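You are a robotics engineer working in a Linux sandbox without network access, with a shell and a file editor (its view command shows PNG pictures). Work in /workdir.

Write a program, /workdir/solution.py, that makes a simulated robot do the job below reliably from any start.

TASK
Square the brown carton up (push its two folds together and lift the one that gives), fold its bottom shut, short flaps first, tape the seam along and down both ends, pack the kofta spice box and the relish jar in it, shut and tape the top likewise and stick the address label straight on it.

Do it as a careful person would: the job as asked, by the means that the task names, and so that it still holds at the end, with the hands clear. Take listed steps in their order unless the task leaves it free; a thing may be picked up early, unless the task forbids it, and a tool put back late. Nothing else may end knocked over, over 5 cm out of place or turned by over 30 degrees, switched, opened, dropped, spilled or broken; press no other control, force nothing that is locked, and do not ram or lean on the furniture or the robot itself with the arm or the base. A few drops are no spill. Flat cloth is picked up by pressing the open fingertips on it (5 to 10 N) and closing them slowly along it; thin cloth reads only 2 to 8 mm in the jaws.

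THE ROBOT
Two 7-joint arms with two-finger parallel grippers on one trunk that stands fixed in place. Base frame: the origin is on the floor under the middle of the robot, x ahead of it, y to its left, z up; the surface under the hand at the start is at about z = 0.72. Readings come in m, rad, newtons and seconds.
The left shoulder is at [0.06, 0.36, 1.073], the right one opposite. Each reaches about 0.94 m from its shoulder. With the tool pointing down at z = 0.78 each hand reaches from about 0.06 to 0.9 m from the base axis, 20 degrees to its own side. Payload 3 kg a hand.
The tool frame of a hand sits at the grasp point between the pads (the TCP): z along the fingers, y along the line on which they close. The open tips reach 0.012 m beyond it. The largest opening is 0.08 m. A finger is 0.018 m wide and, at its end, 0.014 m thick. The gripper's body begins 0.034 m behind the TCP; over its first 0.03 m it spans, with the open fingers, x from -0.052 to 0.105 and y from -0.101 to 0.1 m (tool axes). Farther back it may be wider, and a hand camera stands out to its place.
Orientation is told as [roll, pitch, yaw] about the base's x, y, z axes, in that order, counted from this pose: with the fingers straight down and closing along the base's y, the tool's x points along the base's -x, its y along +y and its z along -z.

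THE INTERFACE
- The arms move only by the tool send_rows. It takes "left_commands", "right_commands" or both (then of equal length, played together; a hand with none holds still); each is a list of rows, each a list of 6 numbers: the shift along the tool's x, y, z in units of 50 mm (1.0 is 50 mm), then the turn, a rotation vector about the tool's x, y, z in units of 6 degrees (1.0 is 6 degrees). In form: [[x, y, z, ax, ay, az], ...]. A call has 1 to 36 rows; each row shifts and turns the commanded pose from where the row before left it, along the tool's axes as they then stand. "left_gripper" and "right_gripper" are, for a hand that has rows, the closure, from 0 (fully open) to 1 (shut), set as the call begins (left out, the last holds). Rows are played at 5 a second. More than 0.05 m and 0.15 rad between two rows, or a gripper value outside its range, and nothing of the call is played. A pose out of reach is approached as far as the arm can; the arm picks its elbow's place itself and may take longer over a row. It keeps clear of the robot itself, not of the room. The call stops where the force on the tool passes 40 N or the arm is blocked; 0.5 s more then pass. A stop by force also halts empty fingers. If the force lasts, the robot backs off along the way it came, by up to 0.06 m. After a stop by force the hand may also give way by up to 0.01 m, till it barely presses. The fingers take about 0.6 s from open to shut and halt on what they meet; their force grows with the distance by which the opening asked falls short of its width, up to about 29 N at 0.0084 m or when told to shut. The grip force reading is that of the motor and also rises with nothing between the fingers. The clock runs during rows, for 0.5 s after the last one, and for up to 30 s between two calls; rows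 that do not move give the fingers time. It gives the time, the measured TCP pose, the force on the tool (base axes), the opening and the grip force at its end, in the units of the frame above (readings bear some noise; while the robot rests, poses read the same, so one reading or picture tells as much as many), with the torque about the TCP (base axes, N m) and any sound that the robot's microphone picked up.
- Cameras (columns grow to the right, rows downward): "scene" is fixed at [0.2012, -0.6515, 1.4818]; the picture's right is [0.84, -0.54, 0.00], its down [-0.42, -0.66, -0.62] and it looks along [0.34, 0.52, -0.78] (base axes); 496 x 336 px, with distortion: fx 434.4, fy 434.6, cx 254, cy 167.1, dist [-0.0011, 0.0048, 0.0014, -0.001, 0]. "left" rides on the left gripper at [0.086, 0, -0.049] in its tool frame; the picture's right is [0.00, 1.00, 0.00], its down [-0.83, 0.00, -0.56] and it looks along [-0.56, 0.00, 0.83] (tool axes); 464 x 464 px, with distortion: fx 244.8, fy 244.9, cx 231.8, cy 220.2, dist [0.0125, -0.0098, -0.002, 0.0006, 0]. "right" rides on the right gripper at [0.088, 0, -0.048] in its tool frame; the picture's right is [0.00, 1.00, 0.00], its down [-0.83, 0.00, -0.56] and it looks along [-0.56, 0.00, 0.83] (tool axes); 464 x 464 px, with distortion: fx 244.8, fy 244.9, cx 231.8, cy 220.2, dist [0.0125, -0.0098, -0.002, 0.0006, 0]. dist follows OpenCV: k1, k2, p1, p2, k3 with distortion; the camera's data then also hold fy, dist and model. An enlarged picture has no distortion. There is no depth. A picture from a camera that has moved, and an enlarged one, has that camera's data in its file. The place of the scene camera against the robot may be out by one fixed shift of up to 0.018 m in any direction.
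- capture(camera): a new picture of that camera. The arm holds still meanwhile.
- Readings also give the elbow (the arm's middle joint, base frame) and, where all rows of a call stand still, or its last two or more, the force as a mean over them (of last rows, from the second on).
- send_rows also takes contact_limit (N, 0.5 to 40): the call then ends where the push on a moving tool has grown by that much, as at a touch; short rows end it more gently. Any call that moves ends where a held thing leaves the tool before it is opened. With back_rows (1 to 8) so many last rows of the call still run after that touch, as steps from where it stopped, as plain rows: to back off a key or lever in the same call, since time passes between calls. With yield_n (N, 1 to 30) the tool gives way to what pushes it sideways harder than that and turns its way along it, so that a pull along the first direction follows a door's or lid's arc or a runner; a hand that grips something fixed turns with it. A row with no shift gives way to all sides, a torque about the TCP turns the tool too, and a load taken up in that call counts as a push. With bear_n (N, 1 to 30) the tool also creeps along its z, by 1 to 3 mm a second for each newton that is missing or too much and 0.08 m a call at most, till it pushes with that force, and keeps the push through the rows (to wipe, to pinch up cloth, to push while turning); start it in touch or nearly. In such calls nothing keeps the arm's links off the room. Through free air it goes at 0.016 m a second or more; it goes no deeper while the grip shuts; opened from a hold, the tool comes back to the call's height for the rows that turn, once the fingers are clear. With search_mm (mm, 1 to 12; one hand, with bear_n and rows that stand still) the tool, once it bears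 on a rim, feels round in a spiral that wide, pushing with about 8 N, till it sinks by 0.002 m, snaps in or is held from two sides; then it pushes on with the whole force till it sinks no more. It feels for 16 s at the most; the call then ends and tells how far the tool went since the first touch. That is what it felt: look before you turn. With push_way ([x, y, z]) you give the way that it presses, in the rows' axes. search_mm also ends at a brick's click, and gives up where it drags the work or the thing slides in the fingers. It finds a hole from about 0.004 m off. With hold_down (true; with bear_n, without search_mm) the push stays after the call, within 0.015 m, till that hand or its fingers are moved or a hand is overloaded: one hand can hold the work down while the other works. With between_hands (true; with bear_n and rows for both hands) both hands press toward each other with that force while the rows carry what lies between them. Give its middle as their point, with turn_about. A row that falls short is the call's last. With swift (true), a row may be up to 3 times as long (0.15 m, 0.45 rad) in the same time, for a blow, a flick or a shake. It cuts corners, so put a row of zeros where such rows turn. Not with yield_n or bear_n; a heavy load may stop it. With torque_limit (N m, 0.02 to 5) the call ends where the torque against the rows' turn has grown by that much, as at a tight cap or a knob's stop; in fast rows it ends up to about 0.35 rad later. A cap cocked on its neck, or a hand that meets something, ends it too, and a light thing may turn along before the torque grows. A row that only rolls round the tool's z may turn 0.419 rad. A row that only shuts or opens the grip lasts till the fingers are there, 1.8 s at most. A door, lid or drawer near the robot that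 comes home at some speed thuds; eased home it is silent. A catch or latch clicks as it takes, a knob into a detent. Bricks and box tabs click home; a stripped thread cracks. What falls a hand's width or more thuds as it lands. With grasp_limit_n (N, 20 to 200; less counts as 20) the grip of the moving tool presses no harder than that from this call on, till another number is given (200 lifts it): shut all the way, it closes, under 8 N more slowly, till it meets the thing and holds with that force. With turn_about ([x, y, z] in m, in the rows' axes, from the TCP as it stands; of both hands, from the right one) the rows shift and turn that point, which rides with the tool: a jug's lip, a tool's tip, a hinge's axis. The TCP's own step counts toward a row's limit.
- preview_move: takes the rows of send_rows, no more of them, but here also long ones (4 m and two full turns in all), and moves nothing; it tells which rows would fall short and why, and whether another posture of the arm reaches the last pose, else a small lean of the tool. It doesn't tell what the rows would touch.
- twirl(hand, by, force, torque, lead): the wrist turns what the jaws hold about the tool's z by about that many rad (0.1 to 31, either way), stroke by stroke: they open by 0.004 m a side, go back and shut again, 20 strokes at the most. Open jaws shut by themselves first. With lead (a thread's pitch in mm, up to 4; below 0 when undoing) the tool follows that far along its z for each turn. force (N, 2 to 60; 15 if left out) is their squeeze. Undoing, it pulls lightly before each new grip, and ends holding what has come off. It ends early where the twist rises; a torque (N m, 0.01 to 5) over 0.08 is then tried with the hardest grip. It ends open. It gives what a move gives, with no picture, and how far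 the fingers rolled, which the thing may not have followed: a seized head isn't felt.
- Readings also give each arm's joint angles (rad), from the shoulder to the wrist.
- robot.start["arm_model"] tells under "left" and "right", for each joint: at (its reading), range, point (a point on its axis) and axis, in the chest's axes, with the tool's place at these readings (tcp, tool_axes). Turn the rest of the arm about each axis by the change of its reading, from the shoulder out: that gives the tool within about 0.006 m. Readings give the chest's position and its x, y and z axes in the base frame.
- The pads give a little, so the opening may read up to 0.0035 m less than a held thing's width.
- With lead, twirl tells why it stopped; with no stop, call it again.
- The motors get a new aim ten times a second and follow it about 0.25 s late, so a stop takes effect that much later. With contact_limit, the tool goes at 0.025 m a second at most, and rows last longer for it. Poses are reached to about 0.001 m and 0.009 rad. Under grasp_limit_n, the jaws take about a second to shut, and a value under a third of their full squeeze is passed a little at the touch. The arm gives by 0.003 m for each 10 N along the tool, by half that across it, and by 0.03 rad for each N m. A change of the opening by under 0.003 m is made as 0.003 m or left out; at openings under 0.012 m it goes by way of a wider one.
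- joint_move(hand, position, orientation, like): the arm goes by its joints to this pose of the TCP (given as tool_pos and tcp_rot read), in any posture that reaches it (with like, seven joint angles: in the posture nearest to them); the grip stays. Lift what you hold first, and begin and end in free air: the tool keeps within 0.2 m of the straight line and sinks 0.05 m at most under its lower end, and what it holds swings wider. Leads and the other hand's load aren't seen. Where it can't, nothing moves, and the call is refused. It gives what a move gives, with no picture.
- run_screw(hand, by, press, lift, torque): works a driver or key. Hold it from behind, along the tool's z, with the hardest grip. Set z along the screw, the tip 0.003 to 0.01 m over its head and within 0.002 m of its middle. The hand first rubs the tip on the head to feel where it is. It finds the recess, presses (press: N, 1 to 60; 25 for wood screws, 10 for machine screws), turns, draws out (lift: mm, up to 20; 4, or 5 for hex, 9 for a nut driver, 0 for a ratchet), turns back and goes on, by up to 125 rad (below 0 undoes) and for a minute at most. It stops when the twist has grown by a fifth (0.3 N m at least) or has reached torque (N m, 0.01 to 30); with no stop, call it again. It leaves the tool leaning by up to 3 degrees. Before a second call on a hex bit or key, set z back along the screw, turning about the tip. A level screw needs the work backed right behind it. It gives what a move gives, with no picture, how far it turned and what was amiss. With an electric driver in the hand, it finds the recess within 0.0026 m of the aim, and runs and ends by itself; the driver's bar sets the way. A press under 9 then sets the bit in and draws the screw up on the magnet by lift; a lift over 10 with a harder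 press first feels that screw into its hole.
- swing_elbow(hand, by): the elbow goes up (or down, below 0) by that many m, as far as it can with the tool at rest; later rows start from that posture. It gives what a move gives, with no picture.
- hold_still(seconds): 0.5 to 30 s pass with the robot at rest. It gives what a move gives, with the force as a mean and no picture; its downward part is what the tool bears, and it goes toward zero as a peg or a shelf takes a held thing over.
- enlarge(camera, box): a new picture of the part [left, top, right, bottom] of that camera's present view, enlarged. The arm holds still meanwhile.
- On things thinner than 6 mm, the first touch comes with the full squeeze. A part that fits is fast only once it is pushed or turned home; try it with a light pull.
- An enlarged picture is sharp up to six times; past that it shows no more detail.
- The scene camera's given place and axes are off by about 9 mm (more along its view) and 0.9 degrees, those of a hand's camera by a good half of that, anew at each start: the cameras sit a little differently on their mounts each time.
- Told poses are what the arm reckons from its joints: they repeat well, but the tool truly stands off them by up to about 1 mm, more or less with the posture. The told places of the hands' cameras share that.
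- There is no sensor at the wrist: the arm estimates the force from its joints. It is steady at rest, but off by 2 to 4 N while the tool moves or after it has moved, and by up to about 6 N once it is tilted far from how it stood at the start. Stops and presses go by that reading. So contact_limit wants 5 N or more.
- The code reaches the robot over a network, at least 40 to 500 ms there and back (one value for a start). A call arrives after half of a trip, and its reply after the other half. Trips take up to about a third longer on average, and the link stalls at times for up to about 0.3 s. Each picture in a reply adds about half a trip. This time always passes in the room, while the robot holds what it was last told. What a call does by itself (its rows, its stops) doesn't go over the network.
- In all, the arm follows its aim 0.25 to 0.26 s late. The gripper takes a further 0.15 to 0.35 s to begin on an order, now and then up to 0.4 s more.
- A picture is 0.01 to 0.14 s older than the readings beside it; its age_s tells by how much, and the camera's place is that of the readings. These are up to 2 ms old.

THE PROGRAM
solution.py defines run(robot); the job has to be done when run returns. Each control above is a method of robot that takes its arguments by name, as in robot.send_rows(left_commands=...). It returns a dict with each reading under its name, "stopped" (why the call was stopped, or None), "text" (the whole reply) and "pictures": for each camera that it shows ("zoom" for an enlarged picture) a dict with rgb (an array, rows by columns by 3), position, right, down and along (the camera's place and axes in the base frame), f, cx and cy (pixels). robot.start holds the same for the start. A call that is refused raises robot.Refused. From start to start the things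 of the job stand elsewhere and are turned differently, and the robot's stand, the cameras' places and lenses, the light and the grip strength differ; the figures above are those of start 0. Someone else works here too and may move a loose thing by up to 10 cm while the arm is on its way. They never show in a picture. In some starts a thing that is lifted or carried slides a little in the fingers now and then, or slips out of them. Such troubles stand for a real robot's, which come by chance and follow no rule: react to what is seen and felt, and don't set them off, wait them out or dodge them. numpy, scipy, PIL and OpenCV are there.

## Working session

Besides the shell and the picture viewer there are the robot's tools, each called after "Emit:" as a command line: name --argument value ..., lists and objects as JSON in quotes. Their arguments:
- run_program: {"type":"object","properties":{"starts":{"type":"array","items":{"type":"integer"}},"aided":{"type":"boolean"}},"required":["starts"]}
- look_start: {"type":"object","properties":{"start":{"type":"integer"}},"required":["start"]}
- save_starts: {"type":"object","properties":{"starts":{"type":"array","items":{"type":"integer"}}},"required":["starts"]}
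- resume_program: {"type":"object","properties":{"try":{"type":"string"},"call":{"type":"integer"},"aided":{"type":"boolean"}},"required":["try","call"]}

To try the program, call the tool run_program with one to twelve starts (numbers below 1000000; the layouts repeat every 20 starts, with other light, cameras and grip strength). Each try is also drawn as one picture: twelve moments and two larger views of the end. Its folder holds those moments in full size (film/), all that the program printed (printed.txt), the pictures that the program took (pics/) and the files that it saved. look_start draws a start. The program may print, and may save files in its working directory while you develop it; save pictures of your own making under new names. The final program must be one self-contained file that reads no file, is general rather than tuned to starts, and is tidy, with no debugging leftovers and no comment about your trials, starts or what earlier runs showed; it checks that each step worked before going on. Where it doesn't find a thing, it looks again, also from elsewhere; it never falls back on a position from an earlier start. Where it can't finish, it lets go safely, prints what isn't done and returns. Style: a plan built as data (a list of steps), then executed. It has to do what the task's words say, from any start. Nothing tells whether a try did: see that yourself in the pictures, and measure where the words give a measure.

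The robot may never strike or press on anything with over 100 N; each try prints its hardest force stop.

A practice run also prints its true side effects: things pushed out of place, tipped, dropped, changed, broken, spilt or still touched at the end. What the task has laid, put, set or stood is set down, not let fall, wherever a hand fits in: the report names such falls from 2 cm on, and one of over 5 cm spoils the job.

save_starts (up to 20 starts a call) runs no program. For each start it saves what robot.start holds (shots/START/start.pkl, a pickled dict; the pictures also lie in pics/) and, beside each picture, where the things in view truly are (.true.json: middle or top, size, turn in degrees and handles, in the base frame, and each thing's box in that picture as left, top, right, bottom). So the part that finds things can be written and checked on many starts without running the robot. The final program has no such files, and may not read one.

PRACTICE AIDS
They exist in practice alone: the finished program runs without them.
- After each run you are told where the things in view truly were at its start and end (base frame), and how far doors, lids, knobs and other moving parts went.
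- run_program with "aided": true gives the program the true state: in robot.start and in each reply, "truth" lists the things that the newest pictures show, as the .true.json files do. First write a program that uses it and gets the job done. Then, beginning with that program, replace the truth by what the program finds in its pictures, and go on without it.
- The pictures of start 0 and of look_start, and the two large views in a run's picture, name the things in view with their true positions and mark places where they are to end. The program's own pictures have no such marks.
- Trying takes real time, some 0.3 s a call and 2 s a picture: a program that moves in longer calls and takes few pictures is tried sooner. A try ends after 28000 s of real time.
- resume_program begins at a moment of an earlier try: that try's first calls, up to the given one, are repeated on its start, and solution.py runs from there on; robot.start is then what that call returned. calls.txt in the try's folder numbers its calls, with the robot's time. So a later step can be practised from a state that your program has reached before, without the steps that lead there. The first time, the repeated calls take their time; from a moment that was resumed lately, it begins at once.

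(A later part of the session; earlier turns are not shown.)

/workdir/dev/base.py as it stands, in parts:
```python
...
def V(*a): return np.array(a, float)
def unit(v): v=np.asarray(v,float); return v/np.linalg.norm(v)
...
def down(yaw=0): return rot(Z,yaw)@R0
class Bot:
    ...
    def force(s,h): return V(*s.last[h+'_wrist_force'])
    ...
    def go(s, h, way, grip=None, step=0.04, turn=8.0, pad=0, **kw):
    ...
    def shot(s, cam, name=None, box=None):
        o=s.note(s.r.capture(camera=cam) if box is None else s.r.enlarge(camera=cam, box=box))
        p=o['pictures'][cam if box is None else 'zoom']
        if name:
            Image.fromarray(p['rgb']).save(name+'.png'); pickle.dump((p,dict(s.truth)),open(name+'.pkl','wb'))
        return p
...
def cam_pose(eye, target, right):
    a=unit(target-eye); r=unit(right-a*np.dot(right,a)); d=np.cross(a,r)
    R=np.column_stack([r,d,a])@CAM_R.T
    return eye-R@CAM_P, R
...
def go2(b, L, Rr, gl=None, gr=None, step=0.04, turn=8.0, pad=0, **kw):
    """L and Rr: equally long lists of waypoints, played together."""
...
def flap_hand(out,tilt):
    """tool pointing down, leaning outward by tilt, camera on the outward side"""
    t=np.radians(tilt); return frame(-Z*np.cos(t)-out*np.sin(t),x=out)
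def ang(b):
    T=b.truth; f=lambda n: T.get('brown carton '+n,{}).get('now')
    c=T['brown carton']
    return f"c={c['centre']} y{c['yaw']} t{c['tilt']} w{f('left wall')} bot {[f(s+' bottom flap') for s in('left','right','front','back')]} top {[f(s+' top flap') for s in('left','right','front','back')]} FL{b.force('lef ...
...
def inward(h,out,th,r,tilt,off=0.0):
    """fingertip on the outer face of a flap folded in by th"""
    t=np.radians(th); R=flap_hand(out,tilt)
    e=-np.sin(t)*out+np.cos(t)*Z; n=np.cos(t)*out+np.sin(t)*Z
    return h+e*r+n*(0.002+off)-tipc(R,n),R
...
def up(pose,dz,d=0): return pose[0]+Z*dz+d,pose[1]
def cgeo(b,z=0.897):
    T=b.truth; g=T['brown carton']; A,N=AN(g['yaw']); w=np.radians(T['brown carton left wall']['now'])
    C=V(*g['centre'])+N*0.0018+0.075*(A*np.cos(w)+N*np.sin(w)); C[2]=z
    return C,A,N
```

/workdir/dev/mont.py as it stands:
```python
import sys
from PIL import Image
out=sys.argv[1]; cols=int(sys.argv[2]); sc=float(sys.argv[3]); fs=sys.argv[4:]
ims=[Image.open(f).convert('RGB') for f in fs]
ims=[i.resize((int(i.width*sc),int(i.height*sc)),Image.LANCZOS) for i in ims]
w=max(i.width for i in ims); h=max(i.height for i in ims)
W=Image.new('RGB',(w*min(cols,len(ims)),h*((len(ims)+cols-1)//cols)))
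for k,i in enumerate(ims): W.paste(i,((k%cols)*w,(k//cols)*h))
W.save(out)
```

```bash
cd /workdir/dev
cat > e24.py <<'EOF'
def run(robot):
    b=Bot(robot); b.shot('scene')
    C,A,N=cgeo(b); print(C)
    R=flap_hand(N,0)
    def hold(l,z,t): R=flap_hand(N,t); return C+N*l+Z*z-R@V(0,0,0.012),R
    b.go('left',[hold(0.03,0.12,0),hold(0.03,0.05,0)],grip=0,step=0.02,pad=1); b.shot('left','b0')
    b.go('right',(C+V(0.2,-0.12,0.12),flap_hand(unit(V(1,-0.6,0)),10))) if 0 else None
    for z in (0.03,0.02,0.01,0.0,-0.01,-0.02):
        b.go('left',hold(0.03,z,0),step=0.004,pad=2); print(z,ang(b))
        if b.force('left')[2]>18: break
    b.shot('scene','b1'); b.shot('left','b2')
    p,R=cam_pose(C+V(-0.2,-0.13,0.1),C+V(0,0.07,0.07),V(0.5,-1,0))
    b.go('right',[(p+V(0,-0.1,0.1),down(0)),(p,R)]) if 0 else None
EOF
cat base.py e24.py > ../solution.py; sed -n 57,70p ../runs/040_start21/calls.txt; python3 mont.py ../m0.png 3 0.9 ../runs/014_start6/h0.png ../runs/014_start6/h1.png ../runs/014_start6/h2.png
```

```text
57 100.8 s capture
58 104.2 s send_rows
59 105.8 s send_rows
60 107.2 s send_rows
61 109.3 s send_rows
62 113.9 s send_rows
63 115.5 s send_rows
64 117.4 s send_rows
65 121.0 s send_rows
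66 121.3 s capture
67 121.7 s capture
68 124.9 s send_rows
69 125.2 s capture
70 125.8 s capture
```

View /workdir/m0.png

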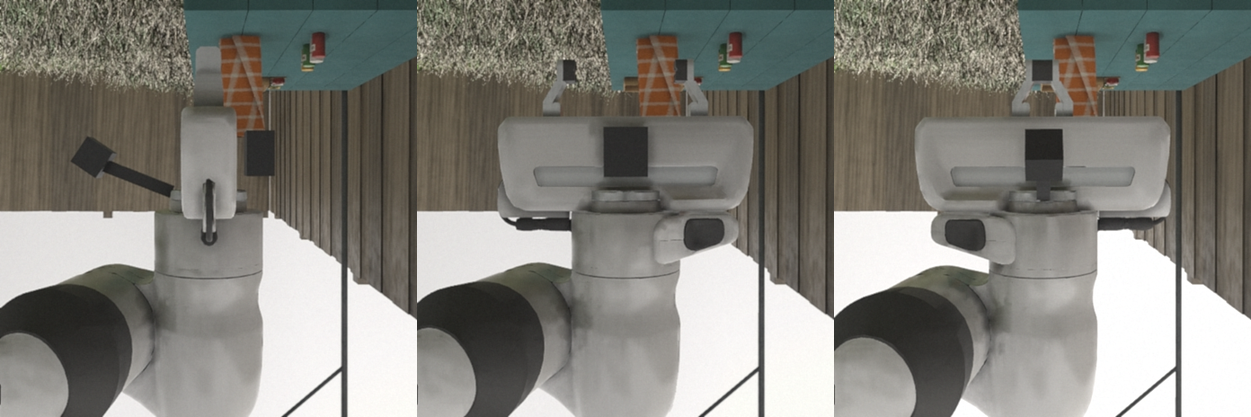

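```bash
cd /workdir/dev; cat > e24.py <<'EOF'
def run(robot):
    b=Bot(robot)
    C,A,N=cgeo(b); print(C)
    def hold(l,z,t): R=flap_hand(N,t); return C+N*l+Z*z-R@V(0,0,0.012),R
    hb=C+N*0.0768; hf=C-N*0.0768
    r=inward(hf,-N,0,0.068,40,0.012)
    go2(b,[hold(0.03,0.13,12),hold(0.03,0.055,12)],[up(r,0.06),r],gl=0,gr=1,step=0.03,pad=1); b.shot('left','b0'); b.shot('right')
    for z in (0.03,0.015,0.0,-0.008):
        b.go('left',hold(0.03,z,12),step=0.005,pad=2); print(z,ang(b))
    last=0
    rr=lambda t: np.interp(t,[0,20,50,90],[0.068,0.06,0.05,0.042])
    for th in (3,10,20,35,50,70,88):
        ts=np.linspace(last,th,3)[1:]; last=th
        o=b.go('right',[inward(hf,-N,t,rr(t),40) for t in ts],step=0.007,pad=2); print(th,ang(b))
        if o['stopped']: return
    b.shot('left','b1'); b.shot('right','b2')
    b.go('left',[hold(0.03,0.03,12),hold(0.03,0.11,12)],step=0.02,pad=1); print('up',ang(b))
    l=inward(hb,N,0,0.068,40,0.012)
    b.go('left',[up(l,0.05),l],grip=1); last=0
    for th in (3,10,20,35,50,70,88):
        ts=np.linspace(last,th,3)[1:]; last=th
        o=b.go('left',[inward(hb,N,t,rr(t),40) for t in ts],step=0.007,pad=2); print(th,ang(b))
        if o['stopped']: return
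    go2(b,up(b.cmd['left'],0.06,N*0.02),up(b.cmd['right'],0.06,-N*0.02),step=0.015,pad=2); b.shot('left','b3');print('free',ang(b))
EOF
cat base.py e24.py > ../solution.py
```

```text
(no output)
```

Emit:
resume_program --try "040_start21" --call 67 --aided true

```text
start 21: the program ran to its end; ended at 167 s after 27 calls; force stops 0; side effects: none; picture: runs/041_start21/film.png
truly, at the start (base frame, m): brown carton middle [0.55, -0.175, 0.722], turned -90.0 degrees; kofta spice box middle [0.508, 0.16, 0.74], turned 68.0 degrees; brown carton inside top [0.505, -0.175, 0.798], turned -90.0 degrees; relish jar middle [0.414, 0.169, 0.752], turned 52.0 degrees; address label middle [0.645, 0.08, 0.795], turned -90.0 degrees; brown carton back bottom flap middle [0.461, -0.325, 0.731], turned to 0.0 degrees (shut 90.0, open 0.0); brown carton back wall middle [0.55, -0.325, 0.731], turned to 178.0 degrees (shut 90.0, open 0.0); label feeder middle [0.671, 0.08, 0.757], turned -90.0 degrees; brown carton front bottom flap middle [0.461, -0.175, 0.722], turned to 0.0 degrees (shut 90.0, open 0.0); brown carton left bottom flap middle [0.465, -0.14, 0.728], turned to 0.0 degrees (shut 90.0, open 0.0); brown carton left wall middle [0.55, -0.14, 0.728], turned to 2.0 degrees (shut 90.0, open 0.0); brown carton back top flap middle [0.639, -0.325, 0.731], turned to 0.0 degrees (shut 90.0, open 0.0); brown carton front top flap middle [0.639, -0.175, 0.722], turned to 0.0 degrees (shut 90.0, open 0.0); brown carton left top flap middle [0.635, -0.14, 0.728], turned to 0.0 degrees (shut 90.0, open 0.0); red tape gun middle [0.514, -0.606, 0.749], turned 10.0 degrees
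truly, at the end (base frame, m): brown carton middle [0.578, -0.175, 0.846], turned 1.0 degrees; kofta spice box middle [0.508, 0.16, 0.74], turned 68.0 degrees; brown carton inside top [0.577, -0.098, 0.891], turned 1.0 degrees; relish jar middle [0.414, 0.169, 0.752], turned 52.0 degrees; brown carton front bottom flap middle [0.578, -0.174, 0.935], turned to 1.4 degrees (shut 90.0, open 0.0); brown carton back bottom flap middle [0.578, -0.023, 0.935], turned to 3.8 degrees (shut 90.0, open 0.0); brown carton left bottom flap middle [0.499, -0.099, 0.913], turned to 59.3 degrees (shut 90.0, open 0.0); brown carton right bottom flap middle [0.657, -0.097, 0.911], turned to 61.5 degrees (shut 90.0, open 0.0); brown carton back wall middle [0.578, -0.021, 0.846], turned to 90.8 degrees (shut 90.0, open 0.0); brown carton left wall middle [0.467, -0.099, 0.846], turned to 89.2 degrees (shut 90.0, open 0.0); brown carton front top flap middle [0.578, -0.174, 0.758], turned to 1.6 degrees (shut 90.0, open 0.0); brown carton back top flap middle [0.578, -0.023, 0.758], turned to 2.3 degrees (shut 90.0, open 0.0); brown carton left top flap middle [0.467, -0.099, 0.762], turned to 0.0 degrees (shut 90.0, open 0.0); brown carton right top flap middle [0.69, -0.097, 0.762], turned to 0.0 degrees (shut 90.0, open 0.0); leaflet middle [0.899, -0.25, 0.853], turned -90.0 degrees
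truly, parts that move: brown carton back bottom flap turns from 90 (shut) to 0 (open) degrees: 0 at the start, -2.3 to 16 on the way, 3.8 at the end; brown carton back wall turns from 90 (shut) to 0 (open) degrees: 178 at the start, 90.4 to 178 on the way, 90.8 at the end; brown carton front bottom flap turns from 90 (shut) to 0 (open) degrees: 0 at the start, -0.4 to 12.9 on the way, 1.4 at the end; brown carton left bottom flap turns from 90 (shut) to 0 (open) degrees: 0 at the start, 0 to 99.2 on the way, 59.3 at the end; brown carton left wall turns from 90 (shut) to 0 (open) degrees: 2 at the start, 2 to 89.6 on the way, 89.2 at the end; brown carton back top flap turns from 90 (shut) to 0 (open) degrees: 0 at the start, -0.2 to 16.4 on the way, 2.3 at the end; brown carton front top flap turns from 90 (shut) to 0 (open) degrees: 0 at the start, 0 to 3.8 on the way, 1.6 at the end; brown carton left top flap turns from 90 (shut) to 0 (open) degrees: 0 at the start, 0 to 0 on the way, 0 at the end
5] top [0.0, -0.0, 1.0, -0.0] FL[-0.9  0.4 -1.9] FR[-0.9  2.3 -1. ]
0.0 c=[0.573, -0.226, 0.846] y0.0 t90 w87.4 bot [89.2, 89.4, -0.4, -0.5] top [0.0, -0.0, 1.1, -0.2] FL[-1.5  0.4  0.8] FR[-0.8  2.2 -1.2]
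-0.008 c=[0.573, -0.226, 0.846] y0.0 t90 w87.4 bot [96.3, 95.3, -0.4, -0.5] top [0.0, -0.0, 1.1, -0.2] FL[-2.5 -0.7  2.2] FR[-1.1  2.3 -1.3]
3 c=[0.573, -0.226, 0.846] y0.0 t90 w87.4 bot [96.6, 95.5, 0.2, -0.5] top [0.0, -0.0, 1.0, -0.1] FL[-2.2 -0.6  1.9] FR[-1.1 -0.5 -1.1]
10 c=[0.574, -0.226, 0.846] y0.0 t90 w87.4 bot [96.7, 95.7, 6.0, -0.5] top [0.0, -0.0, 1.0, 0.4] FL[-2.7  1.   2. ] FR[-1.  -3.  -0.4]
20 c=[0.574, -0.222, 0.85] y0.0 t91 w87.4 bot [98.0, 96.7, 9.8, -0.5] top [0.0, -0.0, 1.0, 0.4] FL[-1.3  2.4  1.6] FR[-0.1 -3.6  1.4]
35 c=[0.576, -0.212, 0.855] y1.0 t93 w87.4 bot [99.2, 97.7, 10.0, 2.0] top [0.0, -0.0, 1.0, 3.5] FL[-0.8  3.9  2.2] FR[-1.  -4.9 -0.1]
50 c=[0.576, -0.2, 0.855] y1.0 t94 w87.4 bot [98.5, 97.4, 11.8, 8.7] top [0.0, -0.0, 1.0, 10.7] FL[-1.3  6.   2.8] FR[  0.1 -10.8   0.9]
70 c=[0.577, -0.189, 0.855] y1.0 t95 w87.4 bot [97.6, 96.9, 12.9, 14.0] top [0.0, -0.0, 1.0, 16.4] FL[-1.8  7.7  3.3] FR[  0.1 -11.7   4.1]
88 c=[0.577, -0.186, 0.858] y1.0 t96 w87.4 bot [97.8, 97.7, 3.7, 15.9] top [-0.0, 0.0, 1.0, 15.7] FL[-2.5 11.   5.1] FR[ -0.4 -13.2   4. ]
up c=[0.577, -0.146, 0.846] y0.0 t90 w88.5 bot [59.4, 67.8, 1.4, 3.3] top [0.0, 0.0, 0.4, 4.9] FL[-1.1  1.7 -2.2] FR[-0.8  0.2  1. ]
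3 c=[0.577, -0.146, 0.846] y0.0 t90 w88.5 bot [59.4, 67.8, 1.4, 3.3] top [0.0, 0.0, 0.4, 4.9] FL[-1.5  2.  -2.6] FR[-1.   1.  -0.3]
10 c=[0.577, -0.146, 0.846] y0.0 t90 w88.5 bot [59.4, 67.8, 1.4, 3.3] top [0.0, 0.0, 0.4, 4.9] FL[-1.4  1.3 -2.6] FR[-1.4  1.3 -0.4]
20 c=[0.577, -0.146, 0.846] y0.0 t90 w88.5 bot [59.4, 67.8, 1.4, 3.3] top [0.0, 0.0, 0.4, 4.9] FL[-1.2  1.1 -1.6] FR[-1.2  1.2 -0.7]
35 c=[0.577, -0.149, 0.846] y0.0 t90 w88.6 bot [59.4, 67.7, 1.4, 3.6] top [0.0, 0.0, 1.1, 4.1] FL[-1.9  3.2 -2.1] FR[-1.4  1.1 -0.6]
50 c=[0.578, -0.166, 0.846] y0.0 t90 w88.7 bot [59.3, 64.5, 1.4, 3.5] top [0.0, 0.0, 1.5, 3.9] FL[-0.8  1.  -2.7] FR[-1.2  1.1 -0.5]
70 c=[0.579, -0.174, 0.846] y0.0 t90 w89.6 bot [59.3, 64.5, 1.4, 5.6] top [0.0, 0.0, 2.4, 2.9] FL[-1.8  6.7  6.3] FR[-0.7 -2.  -0.5]
88 c=[0.579, -0.176, 0.846] y0.0 t90 w89.6 bot [59.3, 64.6, 2.7, 5.6] top [0.0, 0.0, 3.8, 1.4] FL[-3.9 11.5 13.9] FR[-1.6 -5.5 -1.4]
free c=[0.578, -0.175, 0.846] y1.0 t90 w89.2 bot [59.3, 61.5, 1.4, 3.8] top [0.0, 0.0, 1.6, 2.3] FL[-1.3  1.4 -2.1] FR[-1.8  2.6 -1.6]
```

```bash
cd /workdir/dev
cat >> base.py <<'EOF'
def edge(h,out,th,tilt,over=0.0015,r=0.076):
    t=np.radians(th); R=flap_hand(out,tilt); e=-np.sin(t)*out+np.cos(t)*Z
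    return h+e*r+out*0.002+R[:,2]*(over-0.012),R
def an(b):
    T=b.truth; f=lambda n: T.get('brown carton '+n,{}).get('now'); c=T['brown carton']
    r=lambda v: ' '.join(f'{x:.0f}' for x in v)
    return f"{r(V(*c['centre'])*1000)} y{c['yaw']:.0f} t{c['tilt']} w{f('left wall'):.0f} b {r([f(s+' bottom flap') for s in('left','right','front','back')])} t {r([f(s+' top flap') for s in('left','right','front','back')])} FL {r(b.force('left'))} FR {r(b.force('right'))}"
EOF
cat > e25.py <<'EOF'
def run(robot):
    b=Bot(robot); b.shot('scene'); b.shot('left'); b.shot('right')
    C,A,N=cgeo(b); print(C,b.truth['brown carton front bottom flap']['pivot'])
    def hold(l,z,t): R=flap_hand(N,t); return C+N*l+Z*z-R@V(0,0,0.012),R
    hb=C+N*0.0768; hf=C-N*0.0768
    r=edge(hf,-N,0,25,-0.008)
    b.go('right',[up(b.cmd['right'],0.03),r],step=0.01,pad=1)
    last=0
    for th in (0,6,12,20,30,40,50,60):
        ts=np.linspace(last,th,3)[1:]; last=th
        o=b.go('right',[edge(hf,-N,t,np.interp(t,[0,60],[25,35])) for t in ts],step=0.005,pad=2); print(th,an(b))
        if o['stopped']: return
    rr=lambda t: np.interp(t,[0,20,50,90],[0.068,0.06,0.05,0.042])
    b.shot('left','b1'); b.shot('right','b2')
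    b.go('right',[inward(hf,-N,t,r,38) for t,r in((65,0.062),(75,0.05),(85,0.045),(92,0.042))],step=0.006,pad=2); print('shut',an(b))
    b.go('left',[hold(0.03,0.03,12),hold(0.03,0.11,12)],step=0.02,pad=1); print('up',an(b))
    l=inward(hb,N,0,0.068,40,0.012)
    b.go('left',[up(l,0.05),l],grip=1); last=0
    for th in (10,20,35,50,70,88):
        ts=np.linspace(last,th,3)[1:]; last=th
        o=b.go('left',[inward(hb,N,t,rr(t),40) for t in ts],step=0.007,pad=2); print(th,an(b))
        if o['stopped']: return
    go2(b,up(b.cmd['left'],0.06,N*0.02),up(b.cmd['right'],0.06,-N*0.02),step=0.015,pad=2); b.shot('left','b3');print('free',an(b))
EOF
cat base.py e25.py > ../solution.py; sed -n 68,76p ../runs/041_start21/calls.txt
```

```text
68 125.5 s send_rows
69 125.8 s capture
70 126.4 s capture
71 128.8 s send_rows
72 130.5 s send_rows
73 132.3 s send_rows
74 133.8 s send_rows
75 135.6 s send_rows
76 137.2 s send_rows
```

Emit:
resume_program --try "041_start21" --call 74 --aided true

```text
start 21: the program ran to its end; ended at 174 s after 25 calls; force stops 0; side effects: none; picture: runs/042_start21/film.png
truly, at the start (base frame, m): brown carton middle [0.55, -0.175, 0.722], turned -90.0 degrees; kofta spice box middle [0.508, 0.16, 0.74], turned 68.0 degrees; brown carton inside top [0.505, -0.175, 0.798], turned -90.0 degrees; relish jar middle [0.414, 0.169, 0.752], turned 52.0 degrees; address label middle [0.645, 0.08, 0.795], turned -90.0 degrees; brown carton back bottom flap middle [0.461, -0.325, 0.731], turned to 0.0 degrees (shut 90.0, open 0.0); brown carton back wall middle [0.55, -0.325, 0.731], turned to 178.0 degrees (shut 90.0, open 0.0); label feeder middle [0.671, 0.08, 0.757], turned -90.0 degrees; brown carton front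 bottom flap middle [0.461, -0.175, 0.722], turned to 0.0 degrees (shut 90.0, open 0.0); brown carton left bottom flap middle [0.465, -0.14, 0.728], turned to 0.0 degrees (shut 90.0, open 0.0); brown carton left wall middle [0.55, -0.14, 0.728], turned to 2.0 degrees (shut 90.0, open 0.0); brown carton back top flap middle [0.639, -0.325, 0.731], turned to 0.0 degrees (shut 90.0, open 0.0); brown carton front top flap middle [0.639, -0.175, 0.722], turned to 0.0 degrees (shut 90.0, open 0.0); brown carton left top flap middle [0.635, -0.14, 0.728], turned to 0.0 degrees (shut 90.0, open 0.0); red tape gun middle [0.514, -0.606, 0.749], turned 10.0 degrees
truly, at the end (base frame, m): brown carton middle [0.574, -0.282, 0.846], turned 0.0 degrees; kofta spice box middle [0.508, 0.16, 0.74], turned 68.0 degrees; relish jar middle [0.414, 0.169, 0.752], turned 52.0 degrees; address label middle [0.645, 0.08, 0.795], turned -90.0 degrees; brown carton back bottom flap middle [0.581, -0.13, 0.935], turned to 1.4 degrees (shut 90.0, open 0.0); brown carton front bottom flap middle [0.574, -0.253, 0.921], turned to 51.5 degrees (shut 90.0, open 0.0); brown carton left bottom flap middle [0.504, -0.207, 0.894], turned to 88.7 degrees (shut 90.0, open 0.0); brown carton back wall middle [0.581, -0.129, 0.846], turned to 92.5 degrees (shut 90.0, open 0.0); brown carton left wall middle [0.466, -0.205, 0.846], turned to 87.5 degrees (shut 90.0, open 0.0); brown carton back top flap middle [0.581, -0.129, 0.758], turned to -0.2 degrees (shut 90.0, open 0.0); brown carton front top flap middle [0.574, -0.28, 0.758], turned to 3.5 degrees (shut 90.0, open 0.0); brown carton left top flap middle [0.466, -0.205, 0.762], turned to -0.0 degrees (shut 90.0, open 0.0); brown carton right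 top flap middle [0.689, -0.206, 0.762], turned to -0.0 degrees (shut 90.0, open 0.0); label feeder middle [0.671, 0.08, 0.757], turned -90.0 degrees; leaflet middle [0.899, -0.25, 0.853], turned -90.0 degrees
truly, parts that move: brown carton back bottom flap turns from 90 (shut) to 0 (open) degrees: 0 at the start, -0.5 to 13.2 on the way, 1.4 at the end; brown carton back wall turns from 90 (shut) to 0 (open) degrees: 178 at the start, 92.4 to 178 on the way, 92.5 at the end; brown carton front bottom flap turns from 90 (shut) to 0 (open) degrees: 0 at the start, -0.4 to 90.4 on the way, 51.5 at the end; brown carton left bottom flap turns from 90 (shut) to 0 (open) degrees: 0 at the start, 0 to 96.9 on the way, 88.7 at the end; brown carton left wall turns from 90 (shut) to 0 (open) degrees: 2 at the start, 2 to 87.6 on the way, 87.5 at the end; brown carton back top flap turns from 90 (shut) to 0 (open) degrees: 0 at the start, -1.3 to 0.9 on the way, -0.2 at the end; brown carton front top flap turns from 90 (shut) to 0 (open) degrees: 0 at the start, 0 to 16.2 on the way, 3.5 at the end; brown carton left top flap turns from 90 (shut) to 0 (open) degrees: 0 at the start, 0 to 0 on the way, -0 at the end
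[ 0.5764 -0.1493  0.897 ] [0.573, -0.226, 0.897]
0 573 -226 846 y0 t90 w87 b 97 96 1 -0 t 0 -0 1 -0 FL -2 -0 2 FR -0 0 5
6 573 -226 846 y0 t90 w87 b 97 96 6 -0 t 0 -0 1 0 FL -3 0 2 FR 1 -2 2
12 574 -225 846 y0 t90 w88 b 97 96 11 -0 t 0 -0 0 1 FL -2 1 2 FR -4 -5 4
20 574 -225 846 y0 t90 w88 b 97 96 19 -0 t 0 -0 0 1 FL -2 2 2 FR -1 -4 6
30 574 -225 846 y0 t90 w88 b 97 96 29 -0 t 0 -0 0 1 FL -2 2 2 FR 0 -4 8
40 574 -226 846 y0 t90 w88 b 97 96 40 -0 t 0 -0 0 0 FL -2 1 2 FR 1 -4 5
50 574 -226 846 y0 t90 w88 b 97 96 51 -0 t 0 -0 1 0 FL -1 -0 2 FR 0 0 7
60 574 -226 846 y0 t90 w88 b 97 96 61 -0 t 0 -0 1 0 FL -1 -0 2 FR -0 -1 4
shut 574 -229 846 y0 t90 w88 b 97 95 90 -0 t 0 -0 3 -1 FL -0 -3 2 FR -2 4 6
up 574 -229 846 y0 t90 w88 b 90 90 90 -0 t 0 -0 3 -1 FL -1 1 -3 FR -4 3 6
10 574 -231 846 y0 t90 w88 b 90 90 90 5 t 0 -0 4 -1 FL -3 4 -2 FR -5 1 4
20 574 -232 846 y0 t89 w88 b 90 90 90 12 t 0 -0 4 -1 FL -4 7 -1 FR -4 -1 5
35 574 -242 845 y0 t88 w87 b 90 90 90 13 t 0 -0 10 -1 FL -3 9 -0 FR -2 -2 6
50 574 -256 842 y0 t86 w87 b 90 90 90 11 t 0 -0 16 -1 FL -2 10 0 FR -1 -3 5
70 574 -284 846 y0 t90 w87 b 89 87 65 1 t -0 -0 4 -0 FL -2 3 -3 FR -4 1 0
88 574 -283 846 y0 t90 w87 b 89 87 65 1 t -0 -0 4 -0 FL -1 3 -3 FR -3 2 1
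free 574 -282 846 y0 t90 w88 b 89 85 52 1 t -0 -0 4 -0 FL -3 1 -4 FR -0 1 -2
```

```bash
cd /workdir; ls dev; ls runs | tail -5
```

```text
base.py
e1.py
e10.py
e11.py
e12.py
e13.py
e14.py
e15.py
e16.py
e17.py
e18.py
e19.py
e2.py
e20.py
e21.py
e22.py
e23.py
e24.py
e25.py
e3.py
e4.py
e5.py
e6.py
e7.py
e8.py
e9.py
k1.py
k2.py
k3.py
k4.py
k5.py
kin.py
lay.py
mont.py
o2.py
ortho.py
038_start21
039_start21
040_start21
041_start21
042_start21
```

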